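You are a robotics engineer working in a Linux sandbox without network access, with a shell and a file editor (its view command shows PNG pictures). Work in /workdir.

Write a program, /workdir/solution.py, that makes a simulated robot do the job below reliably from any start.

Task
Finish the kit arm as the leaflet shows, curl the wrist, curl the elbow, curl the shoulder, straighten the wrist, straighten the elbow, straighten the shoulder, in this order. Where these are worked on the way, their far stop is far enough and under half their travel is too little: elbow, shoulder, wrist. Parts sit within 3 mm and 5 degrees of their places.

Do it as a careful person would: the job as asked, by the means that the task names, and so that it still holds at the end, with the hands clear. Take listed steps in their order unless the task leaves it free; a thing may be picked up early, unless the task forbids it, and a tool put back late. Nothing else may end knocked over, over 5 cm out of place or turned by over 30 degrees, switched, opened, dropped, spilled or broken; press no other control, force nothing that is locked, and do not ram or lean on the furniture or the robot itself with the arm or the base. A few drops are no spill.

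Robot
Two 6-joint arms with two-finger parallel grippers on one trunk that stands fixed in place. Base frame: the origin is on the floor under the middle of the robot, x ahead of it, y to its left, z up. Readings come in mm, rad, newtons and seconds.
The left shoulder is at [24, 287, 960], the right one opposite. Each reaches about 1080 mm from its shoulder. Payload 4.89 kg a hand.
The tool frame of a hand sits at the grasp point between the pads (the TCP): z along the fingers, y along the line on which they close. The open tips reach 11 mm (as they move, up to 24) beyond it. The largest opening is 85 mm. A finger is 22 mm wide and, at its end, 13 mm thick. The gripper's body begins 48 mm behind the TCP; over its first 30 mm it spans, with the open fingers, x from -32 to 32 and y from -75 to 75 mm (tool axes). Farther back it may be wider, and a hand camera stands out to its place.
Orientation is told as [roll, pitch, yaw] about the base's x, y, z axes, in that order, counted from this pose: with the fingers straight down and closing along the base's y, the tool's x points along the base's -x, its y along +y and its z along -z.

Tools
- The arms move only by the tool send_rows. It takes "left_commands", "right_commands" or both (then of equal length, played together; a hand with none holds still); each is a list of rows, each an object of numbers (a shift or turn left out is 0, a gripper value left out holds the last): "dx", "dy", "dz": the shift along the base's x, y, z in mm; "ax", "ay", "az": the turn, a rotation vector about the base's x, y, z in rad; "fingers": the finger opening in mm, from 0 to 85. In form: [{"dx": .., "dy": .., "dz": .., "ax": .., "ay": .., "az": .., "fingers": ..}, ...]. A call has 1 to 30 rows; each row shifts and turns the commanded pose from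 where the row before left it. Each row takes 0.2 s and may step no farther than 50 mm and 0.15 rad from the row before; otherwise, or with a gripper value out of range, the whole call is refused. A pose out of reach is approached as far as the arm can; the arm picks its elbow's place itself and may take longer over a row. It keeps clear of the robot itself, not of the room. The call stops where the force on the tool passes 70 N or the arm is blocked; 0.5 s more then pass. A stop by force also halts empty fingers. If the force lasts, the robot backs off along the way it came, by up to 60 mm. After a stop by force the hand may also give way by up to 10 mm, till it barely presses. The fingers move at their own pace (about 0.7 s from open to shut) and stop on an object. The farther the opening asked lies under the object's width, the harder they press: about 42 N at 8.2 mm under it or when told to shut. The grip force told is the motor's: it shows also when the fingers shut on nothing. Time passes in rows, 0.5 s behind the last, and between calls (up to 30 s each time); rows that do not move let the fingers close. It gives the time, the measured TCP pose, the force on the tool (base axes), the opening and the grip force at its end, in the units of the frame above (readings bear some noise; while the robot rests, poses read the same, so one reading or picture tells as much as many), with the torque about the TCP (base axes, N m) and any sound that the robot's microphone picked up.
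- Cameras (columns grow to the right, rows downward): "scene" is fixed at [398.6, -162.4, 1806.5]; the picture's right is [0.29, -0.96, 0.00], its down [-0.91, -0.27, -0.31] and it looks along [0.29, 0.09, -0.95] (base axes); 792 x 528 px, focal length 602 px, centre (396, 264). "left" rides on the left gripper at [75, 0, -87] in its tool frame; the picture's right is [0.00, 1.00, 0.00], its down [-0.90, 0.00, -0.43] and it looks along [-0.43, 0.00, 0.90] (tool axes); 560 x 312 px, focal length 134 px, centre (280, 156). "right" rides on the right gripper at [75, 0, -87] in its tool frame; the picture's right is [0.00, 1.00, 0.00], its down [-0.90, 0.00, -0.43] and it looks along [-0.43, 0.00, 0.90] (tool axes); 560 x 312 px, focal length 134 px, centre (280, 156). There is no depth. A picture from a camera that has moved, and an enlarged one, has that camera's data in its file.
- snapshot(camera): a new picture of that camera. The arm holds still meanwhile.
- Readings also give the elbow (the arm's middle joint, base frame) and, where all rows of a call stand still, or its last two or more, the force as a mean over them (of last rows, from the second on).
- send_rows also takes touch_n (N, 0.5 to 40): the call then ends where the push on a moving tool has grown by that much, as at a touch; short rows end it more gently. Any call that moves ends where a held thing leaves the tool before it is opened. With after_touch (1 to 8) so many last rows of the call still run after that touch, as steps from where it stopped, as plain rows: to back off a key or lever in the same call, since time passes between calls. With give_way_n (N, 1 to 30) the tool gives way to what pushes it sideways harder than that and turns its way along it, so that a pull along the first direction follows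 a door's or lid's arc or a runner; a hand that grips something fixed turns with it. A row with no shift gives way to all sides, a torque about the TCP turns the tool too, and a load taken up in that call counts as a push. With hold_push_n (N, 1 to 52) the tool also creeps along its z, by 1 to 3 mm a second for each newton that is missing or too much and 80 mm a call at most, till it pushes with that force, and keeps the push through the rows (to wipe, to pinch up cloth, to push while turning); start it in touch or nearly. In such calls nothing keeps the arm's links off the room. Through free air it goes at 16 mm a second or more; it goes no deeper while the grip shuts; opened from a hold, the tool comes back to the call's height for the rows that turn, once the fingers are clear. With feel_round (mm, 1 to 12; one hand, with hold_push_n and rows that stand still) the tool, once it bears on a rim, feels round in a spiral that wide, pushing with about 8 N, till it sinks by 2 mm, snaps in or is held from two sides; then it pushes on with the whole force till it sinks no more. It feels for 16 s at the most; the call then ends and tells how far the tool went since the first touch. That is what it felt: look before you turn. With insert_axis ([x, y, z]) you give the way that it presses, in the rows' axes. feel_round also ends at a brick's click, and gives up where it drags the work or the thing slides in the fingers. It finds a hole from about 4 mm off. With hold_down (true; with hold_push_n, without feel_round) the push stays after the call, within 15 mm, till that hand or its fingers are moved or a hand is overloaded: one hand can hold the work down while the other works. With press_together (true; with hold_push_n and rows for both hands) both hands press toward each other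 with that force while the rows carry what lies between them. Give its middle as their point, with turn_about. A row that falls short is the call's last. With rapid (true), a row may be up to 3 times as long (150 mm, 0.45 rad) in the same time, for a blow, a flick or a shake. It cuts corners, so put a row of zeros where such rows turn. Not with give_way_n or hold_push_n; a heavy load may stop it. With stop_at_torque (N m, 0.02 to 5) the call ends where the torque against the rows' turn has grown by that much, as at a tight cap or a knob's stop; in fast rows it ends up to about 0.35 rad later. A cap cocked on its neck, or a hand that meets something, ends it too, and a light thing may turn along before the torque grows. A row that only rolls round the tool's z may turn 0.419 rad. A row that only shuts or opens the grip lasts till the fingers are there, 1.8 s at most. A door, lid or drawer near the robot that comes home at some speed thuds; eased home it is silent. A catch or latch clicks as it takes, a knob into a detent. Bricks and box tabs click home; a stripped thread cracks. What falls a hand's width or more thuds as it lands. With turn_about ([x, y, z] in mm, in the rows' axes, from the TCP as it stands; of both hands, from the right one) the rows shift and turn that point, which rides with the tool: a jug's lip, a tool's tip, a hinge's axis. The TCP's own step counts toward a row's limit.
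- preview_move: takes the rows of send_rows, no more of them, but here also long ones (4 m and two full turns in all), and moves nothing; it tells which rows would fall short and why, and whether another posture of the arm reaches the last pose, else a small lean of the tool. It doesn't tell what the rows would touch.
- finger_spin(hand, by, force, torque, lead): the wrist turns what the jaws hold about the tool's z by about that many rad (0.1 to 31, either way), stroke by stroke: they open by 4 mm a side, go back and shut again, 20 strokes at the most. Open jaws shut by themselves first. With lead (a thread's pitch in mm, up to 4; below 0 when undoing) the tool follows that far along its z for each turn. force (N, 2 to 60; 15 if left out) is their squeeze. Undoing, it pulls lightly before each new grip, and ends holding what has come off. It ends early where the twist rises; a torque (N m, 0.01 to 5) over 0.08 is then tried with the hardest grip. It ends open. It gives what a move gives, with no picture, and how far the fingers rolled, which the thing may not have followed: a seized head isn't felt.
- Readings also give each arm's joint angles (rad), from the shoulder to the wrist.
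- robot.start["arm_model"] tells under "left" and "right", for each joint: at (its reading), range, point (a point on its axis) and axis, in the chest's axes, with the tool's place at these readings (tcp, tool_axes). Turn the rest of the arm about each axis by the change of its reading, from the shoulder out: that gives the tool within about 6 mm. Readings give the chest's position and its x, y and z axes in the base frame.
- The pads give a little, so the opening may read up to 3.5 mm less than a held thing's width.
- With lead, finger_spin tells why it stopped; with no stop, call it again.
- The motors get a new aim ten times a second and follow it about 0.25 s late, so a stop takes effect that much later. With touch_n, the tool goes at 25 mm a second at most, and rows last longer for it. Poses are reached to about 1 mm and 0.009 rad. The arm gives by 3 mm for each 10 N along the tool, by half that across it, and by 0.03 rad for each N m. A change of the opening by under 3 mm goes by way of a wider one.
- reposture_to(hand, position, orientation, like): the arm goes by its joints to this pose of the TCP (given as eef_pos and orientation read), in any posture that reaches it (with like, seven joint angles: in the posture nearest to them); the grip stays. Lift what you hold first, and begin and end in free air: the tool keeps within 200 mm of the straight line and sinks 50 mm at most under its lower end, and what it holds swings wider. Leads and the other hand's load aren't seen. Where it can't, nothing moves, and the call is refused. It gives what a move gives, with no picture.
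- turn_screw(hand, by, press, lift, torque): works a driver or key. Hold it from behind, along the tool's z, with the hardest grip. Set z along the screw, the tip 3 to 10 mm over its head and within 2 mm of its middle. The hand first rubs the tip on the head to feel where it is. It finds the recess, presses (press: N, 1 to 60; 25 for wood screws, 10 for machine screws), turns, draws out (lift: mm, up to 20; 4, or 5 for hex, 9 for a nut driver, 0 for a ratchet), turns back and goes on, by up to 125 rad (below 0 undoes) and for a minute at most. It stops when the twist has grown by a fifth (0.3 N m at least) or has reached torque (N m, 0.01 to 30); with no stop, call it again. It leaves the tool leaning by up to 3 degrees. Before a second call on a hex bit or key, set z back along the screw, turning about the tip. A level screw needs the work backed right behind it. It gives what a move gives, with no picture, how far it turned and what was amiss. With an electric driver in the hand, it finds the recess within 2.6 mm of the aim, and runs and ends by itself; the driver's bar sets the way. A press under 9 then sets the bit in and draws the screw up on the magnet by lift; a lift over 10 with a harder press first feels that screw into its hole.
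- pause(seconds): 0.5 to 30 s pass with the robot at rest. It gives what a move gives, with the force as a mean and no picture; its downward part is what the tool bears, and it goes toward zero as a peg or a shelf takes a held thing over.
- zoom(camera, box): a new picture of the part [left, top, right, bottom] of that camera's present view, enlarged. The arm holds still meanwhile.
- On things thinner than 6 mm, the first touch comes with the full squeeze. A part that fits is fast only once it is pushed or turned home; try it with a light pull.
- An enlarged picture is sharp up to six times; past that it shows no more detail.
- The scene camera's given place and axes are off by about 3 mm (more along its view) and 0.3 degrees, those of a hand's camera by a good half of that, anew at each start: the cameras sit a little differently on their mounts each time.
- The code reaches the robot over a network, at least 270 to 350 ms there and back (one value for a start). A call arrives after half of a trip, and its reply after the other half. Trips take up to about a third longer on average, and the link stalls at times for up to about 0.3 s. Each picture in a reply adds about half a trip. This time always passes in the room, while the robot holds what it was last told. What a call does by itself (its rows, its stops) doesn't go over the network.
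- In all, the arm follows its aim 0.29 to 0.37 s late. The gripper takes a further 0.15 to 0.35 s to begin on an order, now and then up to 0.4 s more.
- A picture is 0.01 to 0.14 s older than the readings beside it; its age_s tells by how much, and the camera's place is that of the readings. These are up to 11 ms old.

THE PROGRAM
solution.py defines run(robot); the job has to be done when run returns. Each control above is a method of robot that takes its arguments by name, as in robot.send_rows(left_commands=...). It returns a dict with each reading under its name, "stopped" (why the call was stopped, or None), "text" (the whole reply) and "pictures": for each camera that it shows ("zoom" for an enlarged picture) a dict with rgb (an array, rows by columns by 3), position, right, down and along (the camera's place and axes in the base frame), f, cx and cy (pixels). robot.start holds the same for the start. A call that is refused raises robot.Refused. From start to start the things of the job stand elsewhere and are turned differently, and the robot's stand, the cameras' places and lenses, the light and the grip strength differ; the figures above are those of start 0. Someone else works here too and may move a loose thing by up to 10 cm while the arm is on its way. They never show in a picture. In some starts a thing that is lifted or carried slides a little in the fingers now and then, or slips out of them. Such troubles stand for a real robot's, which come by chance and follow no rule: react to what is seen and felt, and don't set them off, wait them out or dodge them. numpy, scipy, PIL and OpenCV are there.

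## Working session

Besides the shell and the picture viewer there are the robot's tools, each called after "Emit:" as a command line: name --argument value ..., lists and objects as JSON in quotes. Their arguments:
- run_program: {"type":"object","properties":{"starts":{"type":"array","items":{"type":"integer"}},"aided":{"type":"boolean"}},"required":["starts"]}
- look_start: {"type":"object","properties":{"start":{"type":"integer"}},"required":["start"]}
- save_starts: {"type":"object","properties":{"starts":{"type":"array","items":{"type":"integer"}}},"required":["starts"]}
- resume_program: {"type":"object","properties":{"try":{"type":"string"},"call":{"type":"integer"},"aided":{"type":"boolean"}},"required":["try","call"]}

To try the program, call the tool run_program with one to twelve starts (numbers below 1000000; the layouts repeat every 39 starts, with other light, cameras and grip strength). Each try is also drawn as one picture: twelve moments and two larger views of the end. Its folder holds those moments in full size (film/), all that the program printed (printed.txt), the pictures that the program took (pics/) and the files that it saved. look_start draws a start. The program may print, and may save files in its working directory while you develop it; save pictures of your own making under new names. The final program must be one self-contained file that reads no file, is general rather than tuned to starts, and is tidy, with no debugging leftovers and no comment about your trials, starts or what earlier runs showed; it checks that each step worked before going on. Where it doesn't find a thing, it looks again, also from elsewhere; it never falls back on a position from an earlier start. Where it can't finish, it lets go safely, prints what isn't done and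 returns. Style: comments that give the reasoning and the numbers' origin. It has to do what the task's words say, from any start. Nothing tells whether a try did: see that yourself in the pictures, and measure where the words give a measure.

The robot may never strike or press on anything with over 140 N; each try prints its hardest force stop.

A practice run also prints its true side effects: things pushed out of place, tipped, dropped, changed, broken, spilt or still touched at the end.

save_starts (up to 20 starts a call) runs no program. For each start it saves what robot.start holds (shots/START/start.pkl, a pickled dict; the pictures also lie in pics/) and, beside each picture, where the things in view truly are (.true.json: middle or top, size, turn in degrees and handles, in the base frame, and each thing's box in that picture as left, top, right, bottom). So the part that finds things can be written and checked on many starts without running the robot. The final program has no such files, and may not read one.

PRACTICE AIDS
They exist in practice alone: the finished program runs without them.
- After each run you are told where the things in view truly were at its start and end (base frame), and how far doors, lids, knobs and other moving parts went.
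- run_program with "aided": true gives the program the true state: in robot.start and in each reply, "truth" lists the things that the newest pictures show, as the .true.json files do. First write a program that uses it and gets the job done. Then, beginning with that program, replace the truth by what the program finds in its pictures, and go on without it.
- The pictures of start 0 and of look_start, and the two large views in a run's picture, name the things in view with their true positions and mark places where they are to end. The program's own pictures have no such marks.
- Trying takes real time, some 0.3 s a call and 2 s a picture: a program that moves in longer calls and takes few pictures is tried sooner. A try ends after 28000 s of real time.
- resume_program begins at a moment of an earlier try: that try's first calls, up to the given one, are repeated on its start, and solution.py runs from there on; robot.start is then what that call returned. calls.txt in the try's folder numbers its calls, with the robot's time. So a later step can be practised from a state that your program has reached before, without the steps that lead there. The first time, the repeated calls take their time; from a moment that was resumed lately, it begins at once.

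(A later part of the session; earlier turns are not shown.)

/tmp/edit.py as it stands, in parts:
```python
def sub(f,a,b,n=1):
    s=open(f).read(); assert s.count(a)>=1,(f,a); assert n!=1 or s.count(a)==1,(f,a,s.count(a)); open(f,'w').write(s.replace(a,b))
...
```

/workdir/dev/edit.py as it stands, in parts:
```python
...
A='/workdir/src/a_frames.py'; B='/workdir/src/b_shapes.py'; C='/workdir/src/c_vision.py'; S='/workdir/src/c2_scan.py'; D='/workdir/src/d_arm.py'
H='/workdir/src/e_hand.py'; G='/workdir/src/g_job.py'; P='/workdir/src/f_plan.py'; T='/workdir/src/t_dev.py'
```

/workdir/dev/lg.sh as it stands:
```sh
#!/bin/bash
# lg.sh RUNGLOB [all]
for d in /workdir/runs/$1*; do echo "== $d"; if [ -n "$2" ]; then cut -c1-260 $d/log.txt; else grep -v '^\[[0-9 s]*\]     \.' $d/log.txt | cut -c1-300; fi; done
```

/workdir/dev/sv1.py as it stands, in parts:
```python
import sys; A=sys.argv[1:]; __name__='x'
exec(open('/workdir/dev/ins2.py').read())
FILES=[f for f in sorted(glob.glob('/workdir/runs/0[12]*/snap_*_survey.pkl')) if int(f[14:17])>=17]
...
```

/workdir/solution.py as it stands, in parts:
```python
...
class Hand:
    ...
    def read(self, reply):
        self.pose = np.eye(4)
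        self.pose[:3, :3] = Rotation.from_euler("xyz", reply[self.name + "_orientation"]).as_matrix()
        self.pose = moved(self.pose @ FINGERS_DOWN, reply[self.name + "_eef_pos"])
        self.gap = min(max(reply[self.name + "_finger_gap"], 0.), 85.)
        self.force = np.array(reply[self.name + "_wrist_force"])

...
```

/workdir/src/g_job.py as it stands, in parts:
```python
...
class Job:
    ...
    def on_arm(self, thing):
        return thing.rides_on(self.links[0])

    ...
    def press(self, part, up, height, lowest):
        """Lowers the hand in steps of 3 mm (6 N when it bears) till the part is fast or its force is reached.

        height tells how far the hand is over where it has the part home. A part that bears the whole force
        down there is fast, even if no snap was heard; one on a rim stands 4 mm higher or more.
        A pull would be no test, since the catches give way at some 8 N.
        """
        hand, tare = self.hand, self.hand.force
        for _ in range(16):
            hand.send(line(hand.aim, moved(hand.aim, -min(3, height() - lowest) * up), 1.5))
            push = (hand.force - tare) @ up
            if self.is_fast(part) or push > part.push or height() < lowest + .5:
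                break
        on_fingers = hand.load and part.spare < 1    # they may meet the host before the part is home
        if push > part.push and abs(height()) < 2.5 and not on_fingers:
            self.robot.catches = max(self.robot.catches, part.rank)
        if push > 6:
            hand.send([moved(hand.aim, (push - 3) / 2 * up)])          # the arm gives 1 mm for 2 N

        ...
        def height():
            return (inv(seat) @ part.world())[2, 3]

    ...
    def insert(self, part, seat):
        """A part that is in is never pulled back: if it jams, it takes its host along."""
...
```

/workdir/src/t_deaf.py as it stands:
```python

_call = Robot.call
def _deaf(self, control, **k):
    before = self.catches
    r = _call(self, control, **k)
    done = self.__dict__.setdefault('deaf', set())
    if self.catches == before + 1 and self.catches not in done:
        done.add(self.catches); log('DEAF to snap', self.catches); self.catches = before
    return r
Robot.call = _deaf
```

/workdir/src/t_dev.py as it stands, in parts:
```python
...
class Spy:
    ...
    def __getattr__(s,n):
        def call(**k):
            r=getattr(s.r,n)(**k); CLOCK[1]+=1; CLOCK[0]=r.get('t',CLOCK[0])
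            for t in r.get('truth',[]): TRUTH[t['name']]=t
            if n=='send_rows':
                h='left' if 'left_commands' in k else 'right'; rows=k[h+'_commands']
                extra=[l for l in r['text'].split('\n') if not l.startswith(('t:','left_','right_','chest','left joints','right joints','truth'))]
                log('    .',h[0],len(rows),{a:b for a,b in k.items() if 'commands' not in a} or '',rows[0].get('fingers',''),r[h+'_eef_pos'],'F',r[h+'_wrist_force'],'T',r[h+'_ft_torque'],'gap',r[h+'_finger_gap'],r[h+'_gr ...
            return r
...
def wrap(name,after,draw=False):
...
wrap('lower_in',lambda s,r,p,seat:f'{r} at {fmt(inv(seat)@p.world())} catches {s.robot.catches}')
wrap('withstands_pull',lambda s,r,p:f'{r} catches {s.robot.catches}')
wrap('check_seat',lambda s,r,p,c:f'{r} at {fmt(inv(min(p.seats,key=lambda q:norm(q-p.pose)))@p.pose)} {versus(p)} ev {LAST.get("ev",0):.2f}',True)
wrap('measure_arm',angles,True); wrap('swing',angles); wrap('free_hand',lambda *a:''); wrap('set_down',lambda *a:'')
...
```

```bash
cd /workdir; sed -n 262,482p src/g_job.py
```

```text
                part.pose, part.parent, part.known = pose, self.kit, True
        for part in self.parts:
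            if not part.known:
                with contextlib.suppress(Trouble):   # it is looked for again when its turn comes
                    self.locate(part)

    def changed_areas(self):
        """The places on the table that the scene camera shows otherwise than at first, with pictures of them."""
        self.travel(self.hand.park, 85)
        patches = changes(self.backdrop, self.scene.look(self.table, 40), self.kit.pose[2, 3] + 10)
        areas = [on_table(around(carry(inv(self.kit.pose), corners), 12)) for corners in patches]
        areas = [area for area in areas if np.diff(area).min() > 12]
        return [(self.cover(self.scene, area), area) for area in areas[:14]]

    def outlooks(self, part):
        """Lists of pictures and the areas that they show, from ever other sides."""
        yield self.changed_areas()
        if part.parent:
            area = on_table(around(carry(inv(self.kit.pose), part.world()[:3, 3]), 130))
            yield [(self.cover(self.stand_before([*area.mean(1), 0], 400), area), area)]
        for y, heading in (0, 0), (120, -50 * DEG), (-120, 50 * DEG):
            yield [(self.cover(self.stand_before([-50, y, 0], 480, heading), TABLE), TABLE)]

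    def suspects(self, part):
        """Places (kit frame) where the part may lie: from each outlook, the three likeliest that are new."""
        places = []
        for outlook in self.outlooks(part):
            matches = [match for views, area in outlook
                       for match in self.search(part, views, area, part.rests(90), (3, 3, 5, 3, 3, 6), keep=5)]
            most = len(places) + 3
            for merit, pose in sorted(matches, key=lambda match: -match[0]):
                place = carry(pose, part.shape.middle)
                if merit > .6 and len(places) < most and all(norm(place - other) > 20 for other in places):
                    places.append(place)
                    yield place

    def locate(self, part):
        """Finds a part that may lie anywhere and anyhow.

        In lengths of the part, its weight is mostly over 3.5. That of something else is mostly under 2.5,
        and under 1.5 where it has to show the part's colour as well.
        """
        part.known, places, size = False, zip(self.suspects(part), itertools.repeat(0.)), norm(part.shape.size)
        seat = carry(inv(self.kit.pose) @ part.host.world() @ part.seats[0], part.shape.middle)
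        if part.parent and norm(carry(inv(self.kit.pose) @ part.world(), part.shape.middle) - seat) < 40:
            if self.check_seat(part, self.stand_before(seat, 230)):
                return
            places = itertools.chain([(seat, seat[2] - part.shape.middle[2])], places)
        best = 0., None
        for place, floor in places:
            best = max(best, self.inspect(part, place, floor), key=lambda result: result[0])
            if best[0] > 3.5 * size:
                break
        if best[0] < (1.5 if np.ptp(part.colour) else 2.5) * size:
            raise Trouble(f"the {part.name} is not to be seen")
        part.pose, part.parent, part.known = best[1], self.kit, True
        leaflet = self.room[-1].pose                 # it stands up to 35 mm further off, and surely behind the part
        leaflet[0, 3] = np.clip(carry(part.pose, part.shape.box)[:, 0].max() - LEAFLET.low[0], leaflet[0, 3], 35)
        if part.in_seat(7, 12):
            part.attach(part.host)

    def inspect(self, part, place, floor):
        """Looks for the part closely at that place, from two sides. Returns a weight and a pose (kit frame)."""
        def guesses(rests, spreads, most):
            found = [(*match, first, second) for first, second in (views, views[::-1]) for rest in rests
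                     for match in self.search(part, [first], around(place, 30), [rest], spreads, floor, keep=2)]
            return [guess[1:] for guess in sorted(found, key=lambda guess: -guess[0])[:most]]

        views = [self.stand_before(place, 230, heading * DEG, same_hand=away > 0, away=away)
                 .look([carry(self.kit.pose, place)], 55) for heading, away in ((-35, 0), (45, 70))]
        level, askew = guesses(part.rests(90), LEVEL, 6), guesses(part.rests(30), ASKEW, 14)
        seat = inv(self.kit.pose) @ part.host.world() @ part.seats[0]
        if norm(carry(seat, part.shape.middle) - place) < 30:        # its walls hide the part's outline from the search
            level.append((seat, *views))
            askew += [(seat @ shift(z=abs(lean) / 5) @ turn(*axis * lean * DEG), *views)      # caught on a rim
                      for axis in np.eye(2) for lean in (-18, -9, 9, 18)]
        results = [self.weigh(part, *guess, LEVEL) for guess in level] + [self.weigh(part, *guess, ASKEW) for guess in askew]
        best = max(results, key=lambda result: result[0])
        # Turned over, it has much the same outline, so the search may have mixed the two up.
        flipped = best[1] @ shift(*part.shape.middle) @ turn(x=math.pi) @ shift(*-part.shape.middle)
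        return max(best, self.weigh(part, flipped, *views, ASKEW), key=lambda result: result[0])

    def weigh(self, part, guess, first, second, spreads):
        """Fits a guess from one picture to two. Returns its weight, in mm of edges beyond chance, and the pose."""
        views, others, match = [first, second.loosened()], self.seen(part), Thing(part.shape, self.kit.pose @ guess)
        # It may lie on the plate or on something else; the second picture tells how far along the first one's sight.
        sight = first.eye()[:3, 3] - carry(match.pose, part.shape.middle)
        heights = (0, 6.5) if spreads is LEVEL else range(-3, 25, 3)
        choose(match, [moved(match.pose, up * sight / sight[2]) for up in heights], views, [match], others)
        _, match = fit_loose(part.shape, match.pose, views, spreads, others, [views[1].camera])
        share, length = self.proof(part, match, views)
        # Chance bears out some 0.4 of the edges. Most parts lie level, and what hovers over all else,
        # or sinks into it, can't be.
        gap = min(carry(inv(self.kit.pose), match.corners())[:, 2].min(), *map(match.gap_to, others))
        share += .08 * (spreads is LEVEL) - .04 * max(gap - 2, -gap - 4, 0)
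        return length * (share - .4), inv(self.kit.pose) @ match.world()

    def proof(self, part, match, views):
        """The share of the match's edges that the pictures bear out (none in the wrong colours), and their length."""
        others = self.seen(part)
        found = find_edges([match], views, others, .4)
        length = sum(edges.lengths.sum() for edges in found) + 10
        # The neighbours have parts of the same shapes in other colours, the sheet has red arrows, and only its
        # white marks tell a part from itself turned over. Black and white depend too much on the shade.
        body, marks = np.transpose([coloured(match, part.colour, view, others) for view in views])
        if np.ptp(part.colour) and (body.max() < .33 or marks.mean() > .35):
            return 0., length
        return borne(found, .3, faint_too=True) / length, length     # the black board hardly shows on a grey mat

    def confirm(self, part):
        """Measures the part from just above its grip, and tells whether it is still there."""
        views, before = [self.hand.camera.look(part.corners(), 14)], inv(self.kit.pose) @ part.world()
        corners = carry(before, part.shape.box)
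        area, floor = around(corners.mean(0), 10), corners[:, 2].min()
        found = [pose for _, pose in self.search(part, views, area, [lying(part.shape, before)], floor=floor)[:1]]
        spreads = LEVEL if abs(before[2, :3]).max() > .999 else ASKEW
        matches = [fit_loose(part.shape, self.kit.pose @ pose, views, spreads, self.seen(part))[1]
                   for pose in (before, *found)]
        shares = [self.proof(part, match, views)[0] for match in matches]
        # If it has been missed and found again since, it is this picture that shows it badly.
        part.known = max(shares) > .5 or part.missed
        part.missed = not part.known
        if part.known:                               # from low down, the search may turn it end for end
            pose = inv(self.kit.pose) @ matches[np.argmax([max(shares[0] + .2, .5), *shares[1:]])].world()
            part.pose, part.parent = nearest([pose @ same for same in part.alike], before), self.kit
        return part.known

    def freedom(self, host):
        """How far the kit and the joints under the host may be off when they are seen again."""
        free = {link: (0, 0, 0, 1.5, 0, 0) for link in self.links if host.rides_on(link)}
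        return {self.kit: (.6, .6, 0, 0, 0, .15), **free}

    def check_seat(self, part, camera):
        """Measures the part at its seat, and tells whether it is there."""
        seat = nearest(part.seats, inv(part.host.world()) @ part.world())
        part.pose, part.parent = seat, part.host
        # A catch leaves it little play, but may take hold a mm early.
        play = (.3, .3, 1, .5, .5, .3) if self.is_fast(part) else (1, 1, 1, 2, 2, 2)
        views = [camera.look(part.corners(), 18)]
        share = fit([part, *self.seen(part)], views, {part: play, **self.freedom(part)})
        part.known = share > .4 and evidence(part, views, self.seen(part)) > .15
        if self.is_fast(part):
            part.pose = seat
        return part.known

    def measure_arm(self):
        """Measures the three joints from the front, where their angles show best."""
        riders = [thing for thing in self.seen() if self.on_arm(thing)]
        groups = riders[:1], riders[1:2], riders[2:]         # the wrist counts with what it carries
        frames = [np.vstack([thing.corners() for thing in things]) for things in (riders[:2], riders[1:])]
        middle = carry(inv(self.kit.pose), (np.vstack(frames).min(0) + np.vstack(frames).max(0)) / 2)
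        shares = [0]
        for heading in 0, 25 * DEG, -25 * DEG:       # from aside, the arm stands before another background
            try:
                camera = self.stand_before(middle, 300, heading, 45 * DEG)
            except Trouble as trouble:
                print(trouble)
                continue
            views, below = [camera.look(points, 20) for points in frames], [self.kit]
            for link, own in zip(self.links, groups):        # from the foot up, since each carries the next
                # Past the stops too, since a joint's angle makes up for errors of those under it.
                angles = np.arange(-4 * DEG, link.travel + 5 * DEG, 2 * DEG)
                choose(link, [shift(*link.pose[:3, 3]) @ turn(x=angle) for angle in angles], views, own, below)
                below += own
                fit(below, views, self.freedom(link))
            fit(below, views, self.freedom(self.links[-1]))
            shares = [support(find_edges(own, views, below, .4), .3) for own in groups]
            if min(shares) > .33:
                return
        if min(shares[:2]) < .33:                    # the wrist's is also low where a part has come off it
            raise Trouble("the kit's arm does not look as it should")

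    # ------------------------------------------------------------ handling the parts

    def free_places(self, part, attitudes, drop=0.):
        """Goals (cost, pose) on the mat, or drop mm over it, with the part turned in one of these ways."""
        here = carry(inv(self.kit.pose), part.world()[:3, 3])
        spots = [(-135, y, drop) for y in range(-210, 181, 65)] + [(x, -180, drop) for x in (-55, 20)]
        spots = [spot for spot in spots if all(
            thing.shape.distance(carry(inv(thing.world()) @ self.kit.pose, [spot]), np.zeros(1))[0] > 48
            for thing in self.seen(part))]
        # Near the robot both arms can come from straight above.
        spots.sort(key=lambda spot: norm(here - spot) + 2 * max(norm(carry(self.kit.pose, spot)[:2]) - 650, 0))
        # Lying as it will sit, it can be gripped as its seat asks.
        return [(k / 4 + abs(angle + 90) / 90,
                 self.kit.pose @ shift(*spot) @ turn(z=angle * DEG) @ lying(part.shape, attitude))
                for k, spot in enumerate(spots[:3]) for angle in range(-270, 90, 45) for attitude in attitudes]

    def way_stations(self, part):
        """Lists of goals on the mat from which the part is better gripped than where it lies, the best first.

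        The table lets the hand swing through some 110 degrees. So a part that is upside down is only leant
        so far over that it tips upright by itself. If it is let go just over the mat, the hand gets further.
        """
        here = part.world()
        yield self.free_places(part, [np.eye(4)])
        if here[2, 2] < .9:
            yield self.free_places(part, [np.eye(4)], 5)
        for lean, drop in ((55, 5), (65, 5), (65, 18), (78, 5)) if here[2, 2] < -.4 else ():
            yield self.free_places(part, [turn(*axis * lean * DEG) for axis in np.r_[np.eye(2), -np.eye(2)]], drop)
        yield self.free_places(part, [here], 1)

    def plan(self, part):
        """The next move for the part's sake: what is moved, the grip, the goal, and the seat if that is the goal.

        Other goals are better places on the mat. A part that has toppled is first set upright there, since
        a slanting grip on its corner bears little pressing. If it is hemmed in, what lies next to it goes there.
        """
        hands = self.choices()
        seats = [(0, part.host.world() @ seat @ shift(z=-part.spare)) for seat in part.seats]
        for slack in (12, 7) if part.world()[2, 2] > .9 else ():
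            if plan := plan_transfer(hands, part, firm_grips(part), seats, self.obstacles(part), slack, 62 * DEG):
                return (part, *plan, next(seat for seat, (_, goal) in zip(part.seats, seats) if goal is plan[1]))
        others = [other for other in self.seen(part) if other in self.parts and not other.in_seat()]
        for loose in [part, *(other for other in sorted(others, key=part.gap_to) if part.gap_to(other) < 28)]:
            grips, things = any_grips(loose.shape), self.obstacles(loose)
            for goals, slack in itertools.product(self.way_stations(loose), (12, 7)):
                if plan := plan_transfer(hands, loose, grips, goals, things, slack, 76 * DEG):
                    return (loose, *plan, None)
        part.known = False                           # perhaps it was measured wrongly
        raise Trouble(f"there is no way to grip the {part.name}")
```

```bash
cd /workdir; cat src/e_hand.py
```

```text
class Robot:
    """The robot's controls, and a count of the catches that hold: one more for a snap, one less for a pop."""

    def __init__(self, controls):
        self.controls, self.start, self.catches = controls, controls.start, 0

    def call(self, control, **arguments):
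        try:
            reply = getattr(self.controls, control)(**arguments)
        except self.controls.Refused as refusal:
            raise Trouble(f"{control} was refused: {refusal}") from refusal
        heard = " ".join(re.findall("heard:.*", reply["text"]))
        self.catches += heard.count("snap") - heard.count("pop")
        return reply


class Hand:
    """One arm: what it last read, what it was last told, and what it holds."""

    def __init__(self, robot, name):
        self.robot, self.name, self.side = robot, name, 1 if name == "left" else -1
        self.read(robot.start)
        self.aim = self.pose            # rows add up on the commanded pose, not on the measured one
        self.camera = Camera(robot, name, self)
        self.kit_pose = None            # as this hand measures it; the two hands differ by up to 3 mm
        self.load, self.opening = None, 85.          # the part it holds, and the gap that lets it go
        self.park = parking_place(self.side, robot.start["pictures"]["scene"])
        self.other_park = parking_place(-self.side, robot.start["pictures"]["scene"])

    def world(self, view=None):
        return view.tool if view else self.pose

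    def read(self, reply):
        self.pose = np.eye(4)
        self.pose[:3, :3] = Rotation.from_euler("xyz", reply[self.name + "_orientation"]).as_matrix()
        self.pose = moved(self.pose @ FINGERS_DOWN, reply[self.name + "_eef_pos"])
        self.gap = min(max(reply[self.name + "_finger_gap"], 0.), 85.)
        self.force = np.array(reply[self.name + "_wrist_force"])

    def send(self, poses, fingers=None, **options):
        """One row to each of the poses. Returns why the robot stopped early, or None."""
        for first in range(0, len(poses), 30):
            stretch = [self.aim, *poses[first:first + 30]]
            rows = [dict(zip(("dx", "dy", "dz", "ax", "ay", "az"), map(float, np.concatenate(step_between(a, b)))))
                    for a, b in zip(stretch, stretch[1:])]
            if fingers is not None:
                rows[0]["fingers"] = float(fingers)
            reply = self.robot.call("send_rows", **{self.name + "_commands": rows}, **options)
            self.read(reply)
            self.aim = stretch[-1]
            if reply["stopped"]:
                self.aim = self.pose
                return reply["stopped"]
        return None

    def follow(self, poses, **options):
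        """Like send, for a move that should meet nothing."""
        stopped = self.send(poses, **options)
        self.aim = self.pose            # long moves end a little off, and that would add up
        if stopped:
            raise Trouble(f"the {self.name} hand was stopped: {stopped}")
        if not near(self.pose, poses[-1], 12, .08):
            raise Trouble(f"the {self.name} hand fell short of its aim")

    def go(self, goal, stride=20., **options):
        self.follow(line(self.aim, goal, stride), **options)

    def set_fingers(self, gap):
        self.send([self.aim] * 3, fingers=min(gap, 85))

    def holds(self):
        """Whether anything is left between the fingers once they have had time to shut."""
        self.set_fingers(0)
        return self.gap > 4

    def settle(self, goal):
        """The arm comes to rest up to 3 mm and 0.01 rad from its aim; this aims off by as much.

        Each move brings a new error of some 0.5 mm, so it is no use to ask for less.
        """
        for _ in range(5):
            way, spin = step_between(self.pose, goal)
            if abs(way).max() < .6 and norm(spin) < .008:
                break
            aim = turn(*spin * (norm(spin) > .004)) @ self.aim
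            aim[:3, 3] = self.aim[:3, 3] + .7 * way
            self.go(aim)
```

```bash
cd /workdir; python3 - <<'E'
import sys
sys.path.insert(0,'/workdir/dev')
from edit import *
sub(G,'''        on_fingers = hand.load and part.spare < 1    # they may meet the host before the part is home
        if push > part.push and abs(height()) < 2.5 and not on_fingers:
''','''        telling = self.on_arm(part.host) or not hand.load    # on the plate, gripping fingers may bear the force
        if telling and push > part.push and abs(height()) < 2.5:
''')
s=open('src/t_dev.py').read()
s=s.replace("wrap('withstands_pull',lambda s,r,p:f'{r} catches {s.robot.catches}')\n","")
s=s.replace("            r=getattr(s.r,n)(**k); CLOCK[1]+=1;","            if CLOCK[1]>520: raise SystemError('too many calls')\n            r=getattr(s.r,n)(**k); CLOCK[1]+=1;")
open('src/t_dev.py','w').write(s)
E
grep -n "too many" src/t_dev.py; for d in runs/028_*; do tail -1 $d/calls.txt | cut -c1-60; done; dev/build.sh t_dev.py t_deaf.py; python3 -c "import ast;ast.parse(open('solution.py').read())"; sed -n 533,553p src/g_job.py
```

```text
29:            if CLOCK[1]>520: raise SystemError('too many calls')
243 503.1 s send_rows
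257 554.1 s send_rows
322 785.3 s send_rows
253 553.6 s send_rows
333 819.9 s send_rows
268 617.9 s send_rows
217 484.3 s send_rows
244 535.4 s send_rows
240 552.2 s send_rows
224 504.5 s send_rows
            raise Trouble(f"the {part.name} does not hang in the fingers as it should")

    def press(self, part, up, height, lowest):
        """Lowers the hand in steps of 3 mm (6 N when it bears) till the part is fast or its force is reached.

        height tells how far the hand is over where it has the part home. A part that bears the whole force
        down there is fast, even if no snap was heard; one on a rim stands 4 mm higher or more.
        A pull would be no test, since the catches give way at some 8 N.
        """
        hand, tare = self.hand, self.hand.force
        for _ in range(16):
            hand.send(line(hand.aim, moved(hand.aim, -min(3, height() - lowest) * up), 1.5))
            push = (hand.force - tare) @ up
            if self.is_fast(part) or push > part.push or height() < lowest + .5:
                break
        telling = self.on_arm(part.host) or not hand.load    # on the plate, gripping fingers may bear the force
        if telling and push > part.push and abs(height()) < 2.5:
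            self.robot.catches = max(self.robot.catches, part.rank)
        if push > 6:
            hand.send([moved(hand.aim, (push - 3) / 2 * up)])          # the arm gives 1 mm for 2 N
```

Emit:
run_program --starts '[341,342,343,344,345,346]' --aided true

```text
start 341: the program ran to its end; ended at 766 s after 350 calls; force stops 0; side effects: none; picture: runs/031_start341/film.png
truly, at the start (base frame, mm): green battery pack middle [689.0, 403.0, 751.0], turned -108.0 degrees; black servo board middle [798.0, 291.0, 751.0], turned -106.0 degrees; red receiver stick middle [588.0, 10.0, 751.0], turned 96.0 degrees; purple claw servo middle [403.0, 153.0, 758.0], turned 176.0 degrees; white claw middle [507.0, -27.0, 769.0], turned 46.0 degrees; wrist middle [642.0, 136.0, 997.0], turned to 0.0 degrees (shut 0.0, open 50.0); elbow middle [642.0, 136.0, 948.0], turned to 0.0 degrees (shut 0.0, open 80.0); shoulder middle [642.0, 136.0, 872.0], turned to 0.0 degrees (shut 0.0, open 30.0)
truly, at the end (base frame, mm): green battery pack middle [744.0, 182.0, 757.0], turned -135.0 degrees; black servo board middle [692.0, 235.0, 763.0], turned -135.0 degrees; red receiver stick middle [688.0, 231.0, 774.0], turned 45.0 degrees; purple claw servo middle [641.0, 135.0, 1015.0], turned -135.0 degrees; white claw middle [641.0, 134.0, 1043.0], turned 45.0 degrees; wrist middle [642.0, 135.0, 997.0], turned to 0.9 degrees (shut 0.0, open 50.0); elbow middle [642.0, 135.0, 948.0], turned to 0.3 degrees (shut 0.0, open 80.0); shoulder middle [642.0, 136.0, 872.0], turned to 0.0 degrees (shut 0.0, open 30.0); door middle [228.0, -793.0, 999.0], turned to 0.0 degrees (shut 0.0, open 100.0)
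truly, parts that move: wrist turns from 0 (shut) to 50 (open) degrees: 0 at the start, 0 to 50 on the way, 0.9 at the end; elbow turns from 0 (shut) to 80 (open) degrees: 0 at the start, 0 to 80 on the way, 0.3 at the end; shoulder turns from 0 (shut) to 30 (open) degrees: 0 at the start, 0 to 30 on the way, 0 at the end; door turns from 0 (shut) to 100 (open) degrees: 0 at the start, 0 to 0 on the way, 0 at the end
the servo board is no longer where it was
the left hand was stopped: stopped in row 10 (left hand): the held thing left the tool; the commanded pose is now the measured one
the claw does not go in
done

start 342: the program ran to its end; ended at 548 s after 265 calls; force stops 0; side effects: none; picture: runs/031_start342/film.png
truly, at the start (base frame, mm): green battery pack middle [513.0, 3.0, 751.0], turned 180.0 degrees; black servo board middle [507.0, 176.0, 751.0], turned -120.0 degrees; red receiver stick middle [604.0, -118.0, 751.0], turned 2.0 degrees; purple claw servo middle [569.0, -79.0, 758.0], turned 9.0 degrees; white claw middle [548.0, -154.0, 768.0], turned 7.0 degrees; wrist middle [658.0, 0.0, 997.0], turned to 0.0 degrees (shut 0.0, open 50.0); elbow middle [658.0, 0.0, 948.0], turned to 0.0 degrees (shut 0.0, open 80.0); shoulder middle [658.0, 0.0, 872.0], turned to 0.0 degrees (shut 0.0, open 30.0)
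truly, at the end (base frame, mm): green battery pack middle [698.0, 105.0, 757.0], turned -90.0 degrees; black servo board middle [623.0, 105.0, 763.0], turned -90.0 degrees; red receiver stick middle [623.0, 99.0, 774.0], turned -90.0 degrees; purple claw servo middle [658.0, -1.0, 1015.0], turned -90.0 degrees; white claw middle [658.0, -1.0, 1043.0], turned -90.0 degrees; wrist middle [658.0, 0.0, 997.0], turned to 0.8 degrees (shut 0.0, open 50.0); elbow middle [658.0, 0.0, 948.0], turned to 0.1 degrees (shut 0.0, open 80.0); shoulder middle [658.0, 0.0, 872.0], turned to 0.0 degrees (shut 0.0, open 30.0)
truly, parts that move: wrist turns from 0 (shut) to 50 (open) degrees: 0 at the start, 0 to 50 on the way, 0.8 at the end; elbow turns from 0 (shut) to 80 (open) degrees: 0 at the start, 0 to 80 on the way, 0.1 at the end; shoulder turns from 0 (shut) to 30 (open) degrees: 0 at the start, 0 to 30 on the way, 0 at the end
done

start 343: the program ran to its end; ended at 601 s after 269 calls; force stops 0; side effects: none; picture: runs/031_start343/film.png
truly, at the start (base frame, mm): green battery pack middle [700.0, -123.0, 751.0], turned -37.0 degrees; black servo board middle [719.0, 165.0, 751.0], turned 112.0 degrees; red receiver stick middle [748.0, -26.0, 750.0], turned 117.0 degrees; purple claw servo middle [703.0, -24.0, 758.0], turned 179.0 degrees; white claw middle [714.0, 33.0, 768.0], turned 114.0 degrees; wrist middle [858.0, 100.0, 997.0], turned to 0.0 degrees (shut 0.0, open 50.0); elbow middle [858.0, 100.0, 948.0], turned to 0.0 degrees (shut 0.0, open 80.0); shoulder middle [858.0, 100.0, 872.0], turned to 0.0 degrees (shut 0.0, open 30.0)
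truly, at the end (base frame, mm): green battery pack middle [898.0, 205.0, 757.0], turned -89.0 degrees; black servo board middle [823.0, 205.0, 763.0], turned -90.0 degrees; red receiver stick middle [823.0, 198.0, 773.0], turned -90.0 degrees; purple claw servo middle [858.0, 99.0, 1015.0], turned -90.0 degrees; white claw middle [858.0, 99.0, 1043.0], turned 90.0 degrees; wrist middle [858.0, 100.0, 997.0], turned to 1.1 degrees (shut 0.0, open 50.0); elbow middle [858.0, 100.0, 948.0], turned to 0.1 degrees (shut 0.0, open 80.0); shoulder middle [858.0, 100.0, 872.0], turned to -0.0 degrees (shut 0.0, open 30.0)
truly, parts that move: wrist turns from 0 (shut) to 50 (open) degrees: 0 at the start, 0 to 50 on the way, 1.1 at the end; elbow turns from 0 (shut) to 80 (open) degrees: 0 at the start, 0 to 80 on the way, 0.1 at the end; shoulder turns from 0 (shut) to 30 (open) degrees: 0 at the start, 0 to 30 on the way, -0 at the end
done

start 344: the program ran to its end; ended at 615 s after 286 calls; force stops 0; side effects: none; picture: runs/031_start344/film.png
truly, at the start (base frame, mm): green battery pack middle [552.0, 20.0, 751.0], turned -137.0 degrees; black servo board middle [657.0, 133.0, 751.0], turned 44.0 degrees; red receiver stick middle [547.0, -174.0, 751.0], turned -65.0 degrees; purple claw servo middle [588.0, -151.0, 759.0], turned 50.0 degrees; white claw middle [456.0, -68.0, 768.0], turned 147.0 degrees; wrist middle [677.0, -41.0, 997.0], turned to 0.0 degrees (shut 0.0, open 50.0); elbow middle [677.0, -41.0, 948.0], turned to 0.0 degrees (shut 0.0, open 80.0); shoulder middle [677.0, -41.0, 872.0], turned to 0.0 degrees (shut 0.0, open 30.0)
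truly, at the end (base frame, mm): green battery pack middle [780.0, 5.0, 757.0], turned 45.0 degrees; black servo board middle [727.0, 58.0, 763.0], turned -135.0 degrees; red receiver stick middle [723.0, 54.0, 773.0], turned -135.0 degrees; purple claw servo middle [677.0, -42.0, 1015.0], turned 45.0 degrees; white claw middle [676.0, -42.0, 1043.0], turned -135.0 degrees; wrist middle [677.0, -41.0, 997.0], turned to 1.0 degrees (shut 0.0, open 50.0); elbow middle [677.0, -41.0, 948.0], turned to 0.1 degrees (shut 0.0, open 80.0); shoulder middle [677.0, -41.0, 872.0], turned to 0.0 degrees (shut 0.0, open 30.0)
truly, parts that move: wrist turns from 0 (shut) to 50 (open) degrees: 0 at the start, 0 to 50 on the way, 1 at the end; elbow turns from 0 (shut) to 80 (open) degrees: 0 at the start, 0 to 80 on the way, 0.1 at the end; shoulder turns from 0 (shut) to 30 (open) degrees: 0 at the start, 0 to 30 on the way, 0 at the end
the left hand was stopped: stopped in row 10 (left hand): the held thing left the tool; the commanded pose is now the measured one
done

start 345: the program ran to its end; ended at 610 s after 288 calls; force stops 0; side effects: none; picture: runs/031_start345/film.png
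truly, at the start (base frame, mm): green battery pack middle [509.0, -56.0, 751.0], turned -99.0 degrees; black servo board middle [577.0, 218.0, 751.0], turned 94.0 degrees; red receiver stick middle [509.0, -150.0, 750.0], turned -23.0 degrees; purple claw servo middle [554.0, -255.0, 758.0], turned -10.0 degrees; white claw middle [501.0, -224.0, 768.0], turned -155.0 degrees; wrist middle [658.0, 0.0, 997.0], turned to 0.0 degrees (shut 0.0, open 50.0); elbow middle [658.0, 0.0, 948.0], turned to 0.0 degrees (shut 0.0, open 80.0); shoulder middle [658.0, 0.0, 872.0], turned to 0.0 degrees (shut 0.0, open 30.0); flanged rod bearing middle [563.0, 291.0, 760.0], turned -90.0 degrees; black bump stop middle [503.0, 291.0, 750.0], turned -90.0 degrees; flanged rod bearing middle [563.0, 353.0, 760.0], turned -90.0 degrees; red thumb nut middle [623.0, 291.0, 748.0], turned 90.0 degrees; black bump stop middle [503.0, 353.0, 750.0], turned -90.0 degrees; blue micro servo middle [683.0, 291.0, 758.0], turned -90.0 degrees
truly, at the end (base frame, mm): green battery pack middle [698.0, 105.0, 757.0], turned 90.0 degrees; black servo board middle [623.0, 105.0, 763.0], turned -90.0 degrees; red receiver stick middle [623.0, 100.0, 774.0], turned -90.0 degrees; purple claw servo middle [658.0, -1.0, 1015.0], turned 90.0 degrees; white claw middle [658.0, -1.0, 1043.0], turned -90.0 degrees; wrist middle [658.0, 0.0, 997.0], turned to 1.1 degrees (shut 0.0, open 50.0); elbow middle [658.0, 0.0, 948.0], turned to 0.1 degrees (shut 0.0, open 80.0); shoulder middle [658.0, 0.0, 872.0], turned to 0.0 degrees (shut 0.0, open 30.0)
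truly, parts that move: wrist turns from 0 (shut) to 50 (open) degrees: 0 at the start, 0 to 50 on the way, 1.1 at the end; elbow turns from 0 (shut) to 80 (open) degrees: 0 at the start, 0 to 80 on the way, 0.1 at the end; shoulder turns from 0 (shut) to 30 (open) degrees: 0 at the start, 0 to 30 on the way, 0 at the end
done

start 346: the program ran to its end; ended at 684 s after 327 calls; force stops 0; side effects: none; picture: runs/031_start346/film.png
truly, at the start (base frame, mm): green battery pack middle [469.0, 55.0, 751.0], turned 150.0 degrees; black servo board middle [497.0, 195.0, 751.0], turned -102.0 degrees; red receiver stick middle [475.0, 116.0, 750.0], turned 166.0 degrees; purple claw servo middle [429.0, -191.0, 758.0], turned 88.0 degrees; white claw middle [463.0, -31.0, 768.0], turned 157.0 degrees; wrist middle [608.0, 50.0, 997.0], turned to 0.0 degrees (shut 0.0, open 50.0); elbow middle [608.0, 50.0, 948.0], turned to 0.0 degrees (shut 0.0, open 80.0); shoulder middle [608.0, 50.0, 872.0], turned to 0.0 degrees (shut 0.0, open 30.0); flanged rod bearing middle [513.0, 341.0, 760.0], turned -90.0 degrees
truly, at the end (base frame, mm): green battery pack middle [648.0, 155.0, 757.0], turned 90.0 degrees; black servo board middle [573.0, 155.0, 763.0], turned -90.0 degrees; red receiver stick middle [573.0, 149.0, 774.0], turned 90.0 degrees; purple claw servo middle [608.0, 49.0, 1015.0], turned -90.0 degrees; white claw middle [608.0, 48.0, 1043.0], turned 90.0 degrees; wrist middle [608.0, 49.0, 997.0], turned to 1.4 degrees (shut 0.0, open 50.0); elbow middle [608.0, 50.0, 948.0], turned to 0.1 degrees (shut 0.0, open 80.0); shoulder middle [608.0, 50.0, 872.0], turned to 0.0 degrees (shut 0.0, open 30.0)
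truly, parts that move: wrist turns from 0 (shut) to 50 (open) degrees: 0 at the start, 0 to 50 on the way, 1.4 at the end; elbow turns from 0 (shut) to 80 (open) degrees: 0 at the start, 0 to 80 on the way, 0.1 at the end; shoulder turns from 0 (shut) to 30 (open) degrees: 0 at the start, 0 to 30 on the way, 0 at the end
the claw does not go in
done
```

```bash
cd /workdir; for s in 341 342 343 344 345 346; do dev/lg.sh 031_start$s | grep -E "==|DEAF|lower_in|push_home|PRINT|swing|measure_arm|check_parts" | cut -c1-170; done
```

```text
== /workdir/runs/031_start341
[38 90s] lower_in battery ->  True at 0.2 0.2 3.1 | 0.1 0.1 -0.0 catches 0  cpu 0
[43 101s] PRINT the servo board is no longer where it was
[79 183s] DEAF to snap 1
[82 187s] lower_in servo board ->  True at -0.0 0.0 -0.4 | -0.1 -0.1 0.2 catches 0  cpu 0
[100 221s] push_home servo board ->  catches 1  cpu 1
[122 273s] lower_in receiver ->  True at -0.2 -0.3 1.5 | -0.0 -0.1 0.2 catches 1  cpu 0
[132 296s] DEAF to snap 2
[139 306s] push_home receiver ->  catches 2  cpu 2
[150 335s] PRINT the left hand was stopped: stopped in row 10 (left hand): the held thing left the tool; the commanded pose is now the measured one
[155 342s] measure_arm ->  angles -0.2/0.0 0.3/0.0 -0.5/0.0 share 0.72 ov38-39 cpu 2
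[195 421s] DEAF to snap 3
[198 425s] lower_in claw servo ->  True at 0.5 -0.2 -0.9 | -0.0 0.3 0.1 catches 3  cpu 0
[220 467s] lower_in claw ->  False at 2.0 0.1 5.1 | 0.0 -0.4 0.1 catches 3  cpu 0
[221 469s] PRINT the claw does not go in
[230 489s] measure_arm ->  angles -0.1/0.0 0.1/0.0 4.7/4.8 share 0.70 ov53-54 cpu 3
[241 512s] swing wrist ->  angles -0.1/-0.0 0.1/-0.0 0.0/0.0  cpu 0
[244 514s] measure_arm ->  angles -0.2/-0.0 0.1/-0.0 0.0/0.0 share 0.70 ov55-56 cpu 2
[262 555s] DEAF to snap 4
[265 559s] lower_in claw ->  True at 1.0 -0.1 -0.2 | 0.1 0.2 -0.1 catches 4  cpu 0
[275 576s] measure_arm ->  angles 0.1/0.1 0.3/0.0 -0.5/0.0 share 0.67 ov63-64 cpu 3
[276 576s] check_parts ->  True  cpu 5
[282 598s] swing wrist ->  angles 0.1/0.0 0.3/2.4 50.0/50.0  cpu 1
[285 601s] measure_arm ->  angles -0.3/0.0 3.1/2.4 49.2/50.0 share 0.71 ov66-67 cpu 3
[293 626s] swing elbow ->  angles -0.3/0.7 80.0/80.0 49.2/50.0  cpu 1
[296 630s] measure_arm ->  angles 0.6/0.7 79.6/80.0 50.4/50.0 share 0.59 ov68-69 cpu 4
[305 654s] swing shoulder ->  angles 30.0/30.0 79.6/80.0 50.4/50.0  cpu 0
[308 656s] measure_arm ->  angles 29.9/30.0 79.0/80.0 50.9/50.0 share 0.65 ov70-71 cpu 3
[316 683s] swing wrist ->  angles 29.9/30.0 79.0/79.2 0.0/0.0  cpu 1
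[319 687s] measure_arm ->  angles 30.0/30.0 78.4/79.2 0.4/0.0 share 0.59 ov72-73 cpu 4
[328 716s] swing elbow ->  angles 30.0/29.2 0.0/0.2 0.4/0.7  cpu 1
[331 721s] measure_arm ->  angles 29.0/29.2 0.5/0.2 0.7/0.7 share 0.69 ov74-75 cpu 3
[338 742s] swing shoulder ->  angles 0.0/0.0 0.5/0.3 0.7/0.9  cpu 0
[341 744s] measure_arm ->  angles -0.1/0.0 0.6/0.3 0.5/0.9 share 0.69 ov76-77 cpu 3
[348 758s] measure_arm ->  angles -0.2/0.0 0.6/0.3 0.6/0.9 share 0.70 ov81-82 cpu 3
[349 758s] check_parts ->  True  cpu 5
[350 766s] PRINT done
== /workdir/runs/031_start342
[36 84s] lower_in battery ->  True at 0.2 0.4 3.4 | -0.0 -0.2 0.1 catches 0  cpu 0
[58 122s] DEAF to snap 1
[61 126s] lower_in servo board ->  True at 0.2 0.3 -0.4 | -0.0 0.3 -0.3 catches 0  cpu 0
[77 149s] push_home servo board ->  catches 1  cpu 1
[109 219s] lower_in receiver ->  True at 0.3 0.4 2.3 | 0.1 -0.1 -0.1 catches 1  cpu 0
[119 237s] DEAF to snap 2
[126 246s] push_home receiver ->  catches 2  cpu 1
[147 288s] DEAF to snap 3
[150 292s] lower_in claw servo ->  True at 0.2 -0.5 -1.1 | -0.1 0.2 -0.1 catches 3  cpu 0
[176 343s] DEAF to snap 4
[179 347s] lower_in claw ->  True at 0.9 0.1 -0.8 | 0.2 0.1 0.1 catches 4  cpu 0
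[189 363s] measure_arm ->  angles 0.0/0.0 0.1/0.0 -0.2/0.0 share 0.62 ov43-44 cpu 3
[190 363s] check_parts ->  True  cpu 6
[197 386s] swing wrist ->  angles 0.0/0.0 0.1/2.7 50.0/50.0  cpu 1
[200 389s] measure_arm ->  angles -0.4/0.0 4.1/2.7 48.1/50.0 share 0.65 ov46-47 cpu 3
[208 413s] swing elbow ->  angles -0.4/0.1 80.0/80.0 48.1/50.0  cpu 1
[211 417s] measure_arm ->  angles 0.0/0.1 79.6/80.0 50.6/50.0 share 0.57 ov48-49 cpu 4
[218 438s] swing shoulder ->  angles 30.0/30.0 79.6/80.0 50.6/50.0  cpu 0
[221 440s] measure_arm ->  angles 29.7/30.0 79.7/80.0 50.4/50.0 share 0.61 ov50-51 cpu 4
[228 464s] swing wrist ->  angles 29.7/30.0 79.7/78.3 0.0/0.0  cpu 1
[231 468s] measure_arm ->  angles 29.7/30.0 78.4/78.3 -0.1/0.0 share 0.57 ov52-53 cpu 4
[242 499s] swing elbow ->  angles 29.7/28.6 0.0/0.1 -0.1/0.6  cpu 1
[245 503s] measure_arm ->  angles 28.4/28.6 0.3/0.1 0.6/0.6 share 0.62 ov54-55 cpu 4
[253 525s] swing shoulder ->  angles 0.0/0.0 0.3/0.1 0.6/0.8  cpu 0
[256 528s] measure_arm ->  angles -0.0/0.0 0.3/0.1 0.5/0.8 share 0.59 ov56-57 cpu 3
[263 539s] measure_arm ->  angles -0.1/0.0 0.4/0.1 0.5/0.8 share 0.61 ov61-62 cpu 3
[264 539s] check_parts ->  True  cpu 5
[265 547s] PRINT done
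== /workdir/runs/031_start343
[37 91s] lower_in battery ->  True at -0.2 0.0 2.7 | 0.2 0.0 -0.0 catches 0  cpu 0
[59 139s] DEAF to snap 1
[63 144s] lower_in servo board ->  True at 0.0 0.1 -0.2 | -0.1 -0.2 -0.1 catches 0  cpu 0
[80 172s] push_home servo board ->  catches 1  cpu 1
[102 219s] DEAF to snap 2
[103 220s] lower_in receiver ->  True at 0.3 -0.1 1.0 | 0.1 0.3 -0.1 catches 1  cpu 0
[121 248s] push_home receiver ->  catches 2  cpu 1
[138 284s] DEAF to snap 3
[142 289s] lower_in claw servo ->  True at -0.9 -1.1 -0.8 | -0.5 -0.2 -0.2 catches 3  cpu 0
[164 333s] DEAF to snap 4
[167 337s] lower_in claw ->  True at -0.2 0.7 -0.2 | 0.0 -0.0 -0.1 catches 4  cpu 0
[177 353s] measure_arm ->  angles 0.1/0.1 0.0/0.0 0.0/0.1 share 0.71 ov37-38 cpu 3
[178 353s] check_parts ->  True  cpu 5
[184 375s] swing wrist ->  angles 0.0/0.0 0.1/2.2 50.0/50.0  cpu 1
[187 379s] measure_arm ->  angles -0.1/0.0 2.6/2.2 49.3/50.0 share 0.75 ov40-41 cpu 3
[195 404s] swing elbow ->  angles -0.1/1.1 80.0/80.0 49.3/50.0  cpu 1
[198 410s] measure_arm ->  angles 1.2/1.1 79.6/80.0 50.2/50.0 share 0.60 ov42-43 cpu 5
[206 433s] swing shoulder ->  angles 30.0/30.0 79.6/80.0 50.2/50.0  cpu 0
[209 436s] measure_arm ->  angles 29.9/30.0 79.3/80.0 50.7/50.0 share 0.68 ov44-45 cpu 4
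[227 499s] swing wrist ->  angles 29.9/30.0 79.3/79.2 0.0/0.0  cpu 8
[230 503s] measure_arm ->  angles 29.8/30.0 78.6/79.2 0.8/0.0 share 0.59 ov52-53 cpu 4
[236 525s] swing elbow ->  angles 29.8/29.5 39.3/41.7 0.8/0.5  cpu 1
[239 530s] measure_arm ->  angles 29.5/29.5 41.0/41.7 0.9/0.5 share 0.69 ov54-55 cpu 4
[245 551s] swing elbow ->  angles 29.5/28.6 0.0/0.0 0.9/1.0  cpu 1
[248 554s] measure_arm ->  angles 28.4/28.6 0.3/0.0 0.9/1.0 share 0.70 ov56-57 cpu 3
[257 578s] swing shoulder ->  angles 0.0/-0.0 0.3/0.1 0.9/1.1  cpu 0
[260 580s] measure_arm ->  angles -0.1/-0.0 0.1/0.1 1.1/1.1 share 0.69 ov58-59 cpu 3
[267 592s] measure_arm ->  angles 0.0/-0.0 -0.1/0.1 1.5/1.1 share 0.71 ov63-64 cpu 3
[268 592s] check_parts ->  True  cpu 5
[269 601s] PRINT done
== /workdir/runs/031_start344
[40 96s] lower_in battery ->  True at 0.7 0.5 3.4 | -0.1 -0.1 0.2 catches 0  cpu 0
[51 122s] PRINT the left hand was stopped: stopped in row 10 (left hand): the held thing left the tool; the commanded pose is now the measured one
[86 201s] DEAF to snap 1
[90 207s] lower_in servo board ->  True at -0.1 -0.0 -0.6 | 0.0 -0.1 -0.0 catches 0  cpu 0
[110 238s] push_home servo board ->  catches 1  cpu 1
[129 278s] DEAF to snap 2
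[133 283s] lower_in receiver ->  True at -0.2 -0.0 -0.7 | -0.1 -0.2 -0.2 catches 1  cpu 0
[151 312s] push_home receiver ->  catches 2  cpu 1
[171 352s] DEAF to snap 3
[174 356s] lower_in claw servo ->  True at 1.5 -0.1 -1.7 | 0.2 0.3 0.1 catches 3  cpu 0
[196 402s] DEAF to snap 4
[198 405s] lower_in claw ->  True at -0.4 0.2 -0.5 | 0.3 0.0 0.3 catches 4  cpu 0
[208 421s] measure_arm ->  angles 0.2/0.0 -0.2/0.0 -0.0/0.0 share 0.73 ov47-48 cpu 3
[209 421s] check_parts ->  True  cpu 6
[217 445s] swing wrist ->  angles 0.3/0.0 -0.2/2.0 50.0/50.0  cpu 0
[220 448s] measure_arm ->  angles -0.3/0.0 2.5/2.0 49.5/50.0 share 0.74 ov50-51 cpu 3
[231 477s] swing elbow ->  angles -0.3/0.3 80.0/80.0 49.5/50.0  cpu 1
[234 481s] measure_arm ->  angles 0.2/0.3 79.6/80.0 50.3/50.0 share 0.61 ov52-53 cpu 4
[243 505s] swing shoulder ->  angles 30.0/30.0 79.6/80.0 50.3/50.0  cpu 0
[246 508s] measure_arm ->  angles 29.9/30.0 79.2/80.0 51.0/50.0 share 0.70 ov54-55 cpu 3
[253 533s] swing wrist ->  angles 29.9/30.0 79.2/77.6 0.0/0.0  cpu 1
[256 537s] measure_arm ->  angles 30.0/30.0 76.9/77.6 0.6/0.0 share 0.61 ov56-57 cpu 4
[263 564s] swing elbow ->  angles 30.0/28.8 0.0/0.0 0.6/0.8  cpu 1
[266 568s] measure_arm ->  angles 28.6/28.8 0.3/0.0 0.5/0.8 share 0.71 ov58-59 cpu 4
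[274 591s] swing shoulder ->  angles 0.0/0.0 0.3/0.1 0.5/1.0  cpu 0
[277 593s] measure_arm ->  angles 0.1/0.0 0.0/0.1 0.7/1.0 share 0.71 ov60-61 cpu 3
[284 606s] measure_arm ->  angles 0.1/0.0 0.2/0.1 0.8/1.0 share 0.71 ov65-66 cpu 3
[285 606s] check_parts ->  True  cpu 5
[286 614s] PRINT done
== /workdir/runs/031_start345
[40 94s] lower_in battery ->  True at 1.1 0.4 2.0 | -0.1 -0.3 0.2 catches 0  cpu 0
[62 141s] DEAF to snap 1
[67 148s] lower_in servo board ->  True at -0.1 -0.0 -5.5 | 0.1 -0.4 0.1 catches 0  cpu 0
[89 181s] push_home servo board ->  catches 1  cpu 1
[108 218s] DEAF to snap 2
[112 224s] lower_in receiver ->  True at -0.4 -0.1 -0.9 | 0.1 0.1 0.2 catches 1  cpu 0
[129 251s] push_home receiver ->  catches 2  cpu 1
[149 297s] DEAF to snap 3
[152 302s] lower_in claw servo ->  True at 0.4 0.3 -1.6 | 0.2 0.1 -0.3 catches 3  cpu 0
[174 343s] DEAF to snap 4
[178 348s] lower_in claw ->  True at 2.9 0.1 -0.8 | 0.1 -0.0 0.1 catches 4  cpu 0
[188 367s] measure_arm ->  angles -0.1/0.0 0.2/0.0 -0.2/0.0 share 0.70 ov37-38 cpu 3
[189 367s] check_parts ->  True  cpu 6
[198 393s] swing wrist ->  angles -0.1/0.0 0.1/2.1 50.0/50.0  cpu 1
[201 396s] measure_arm ->  angles -0.3/0.0 2.7/2.1 49.8/50.0 share 0.72 ov40-41 cpu 3
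[220 451s] swing elbow ->  angles -0.3/0.5 80.0/80.0 49.8/50.0  cpu 9
[223 454s] measure_arm ->  angles 0.4/0.5 79.5/80.0 50.5/50.0 share 0.61 ov48-49 cpu 4
[230 476s] swing shoulder ->  angles 30.0/30.0 79.5/80.0 50.5/50.0  cpu 0
[233 478s] measure_arm ->  angles 29.9/30.0 79.4/80.0 50.6/50.0 share 0.66 ov50-51 cpu 4
[244 507s] swing wrist ->  angles 29.9/30.0 79.4/78.8 0.0/0.0  cpu 1
[247 511s] measure_arm ->  angles 29.8/30.0 78.6/78.8 0.5/0.0 share 0.60 ov52-53 cpu 4
[254 538s] swing elbow ->  angles 29.8/28.4 0.0/3.5 0.5/0.7  cpu 1
[257 542s] measure_arm ->  angles 28.1/28.4 3.7/3.5 1.1/0.7 share 0.70 ov54-55 cpu 3
[267 565s] swing elbow ->  angles 28.1/27.3 0.0/0.0 1.1/0.9  cpu 0
[270 568s] measure_arm ->  angles 27.1/27.3 0.2/0.0 1.2/0.9 share 0.70 ov56-57 cpu 3
[276 587s] swing shoulder ->  angles 0.0/0.0 0.2/0.1 1.2/1.1  cpu 0
[279 590s] measure_arm ->  angles -0.0/0.0 0.2/0.1 0.8/1.1 share 0.68 ov58-59 cpu 3
[286 601s] measure_arm ->  angles -0.0/0.0 0.2/0.1 0.9/1.1 share 0.66 ov63-64 cpu 3
[287 601s] check_parts ->  True  cpu 5
[288 610s] PRINT done
== /workdir/runs/031_start346
[39 83s] lower_in battery ->  True at -1.0 0.1 2.8 | -0.1 0.1 -0.1 catches 0  cpu 0
[57 116s] DEAF to snap 1
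[62 123s] lower_in servo board ->  True at -0.1 0.9 -7.7 | 0.2 0.2 -0.0 catches 0  cpu 0
[80 148s] push_home servo board ->  catches 1  cpu 1
[96 178s] DEAF to snap 2
[99 182s] lower_in receiver ->  True at 0.8 0.0 0.7 | 0.3 0.2 -0.3 catches 1  cpu 0
[115 208s] push_home receiver ->  catches 2  cpu 1
[134 250s] DEAF to snap 3
[137 254s] lower_in claw servo ->  True at 0.2 0.3 -0.4 | 0.1 0.2 0.1 catches 3  cpu 0
[159 299s] lower_in claw ->  False at 2.7 -0.5 3.3 | 0.2 -0.1 0.2 catches 3  cpu 0
[160 301s] PRINT the claw does not go in
[169 321s] measure_arm ->  angles -0.2/0.0 0.2/0.0 8.2/8.2 share 0.65 ov33-34 cpu 3
[180 346s] swing wrist ->  angles -0.2/-0.0 0.2/-0.0 0.0/-0.0  cpu 1
[183 348s] measure_arm ->  angles -0.1/-0.0 0.1/-0.0 0.1/-0.0 share 0.65 ov35-36 cpu 3
[204 391s] DEAF to snap 4
[207 395s] lower_in claw ->  True at 1.3 0.3 -0.5 | 0.1 0.1 0.1 catches 4  cpu 0
[217 412s] measure_arm ->  angles -0.0/0.0 -0.0/0.0 -0.0/0.0 share 0.63 ov43-44 cpu 3
[218 412s] check_parts ->  True  cpu 6
[239 468s] swing wrist ->  angles 0.0/-0.0 -0.0/1.2 50.0/50.0  cpu 9
[242 472s] measure_arm ->  angles -0.4/-0.0 2.1/1.2 49.4/50.0 share 0.67 ov52-53 cpu 3
[250 497s] swing elbow ->  angles -0.4/0.5 80.0/80.0 49.4/50.0  cpu 1
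[253 500s] measure_arm ->  angles -0.1/0.5 80.3/80.0 49.9/50.0 share 0.62 ov54-55 cpu 4
[260 522s] swing shoulder ->  angles 30.0/30.0 80.3/80.0 49.9/50.0  cpu 1
[263 525s] measure_arm ->  angles 29.6/30.0 79.9/80.0 50.5/50.0 share 0.63 ov56-57 cpu 4
[270 550s] swing wrist ->  angles 29.6/30.0 79.9/78.3 0.0/0.3  cpu 1
[273 554s] measure_arm ->  angles 29.8/30.0 78.4/78.3 0.2/0.3 share 0.57 ov58-59 cpu 4
[279 580s] swing elbow ->  angles 29.8/28.7 0.0/3.7 0.2/1.1  cpu 1
[282 584s] measure_arm ->  angles 28.4/28.7 3.8/3.7 1.1/1.1 share 0.70 ov60-61 cpu 4
[290 605s] swing elbow ->  angles 28.4/27.6 0.0/0.0 1.1/1.2  cpu 0
[293 609s] measure_arm ->  angles 27.3/27.6 0.1/0.0 1.3/1.2 share 0.70 ov62-63 cpu 4
[301 632s] swing shoulder ->  angles 0.0/0.5 0.1/0.1 1.3/1.4  cpu 1
[304 635s] measure_arm ->  angles 0.5/0.5 0.1/0.1 1.4/1.4 share 0.69 ov64-65 cpu 3
[311 647s] measure_arm ->  angles 0.5/0.5 0.2/0.1 1.2/1.4 share 0.69 ov69-70 cpu 3
[322 672s] swing shoulder ->  angles 0.0/0.0 0.2/0.1 1.2/1.4  cpu 0
[325 675s] measure_arm ->  angles 0.0/0.0 0.1/0.1 1.4/1.4 share 0.68 ov71-72 cpu 3
[326 675s] check_parts ->  True  cpu 9
[327 683s] PRINT done
```

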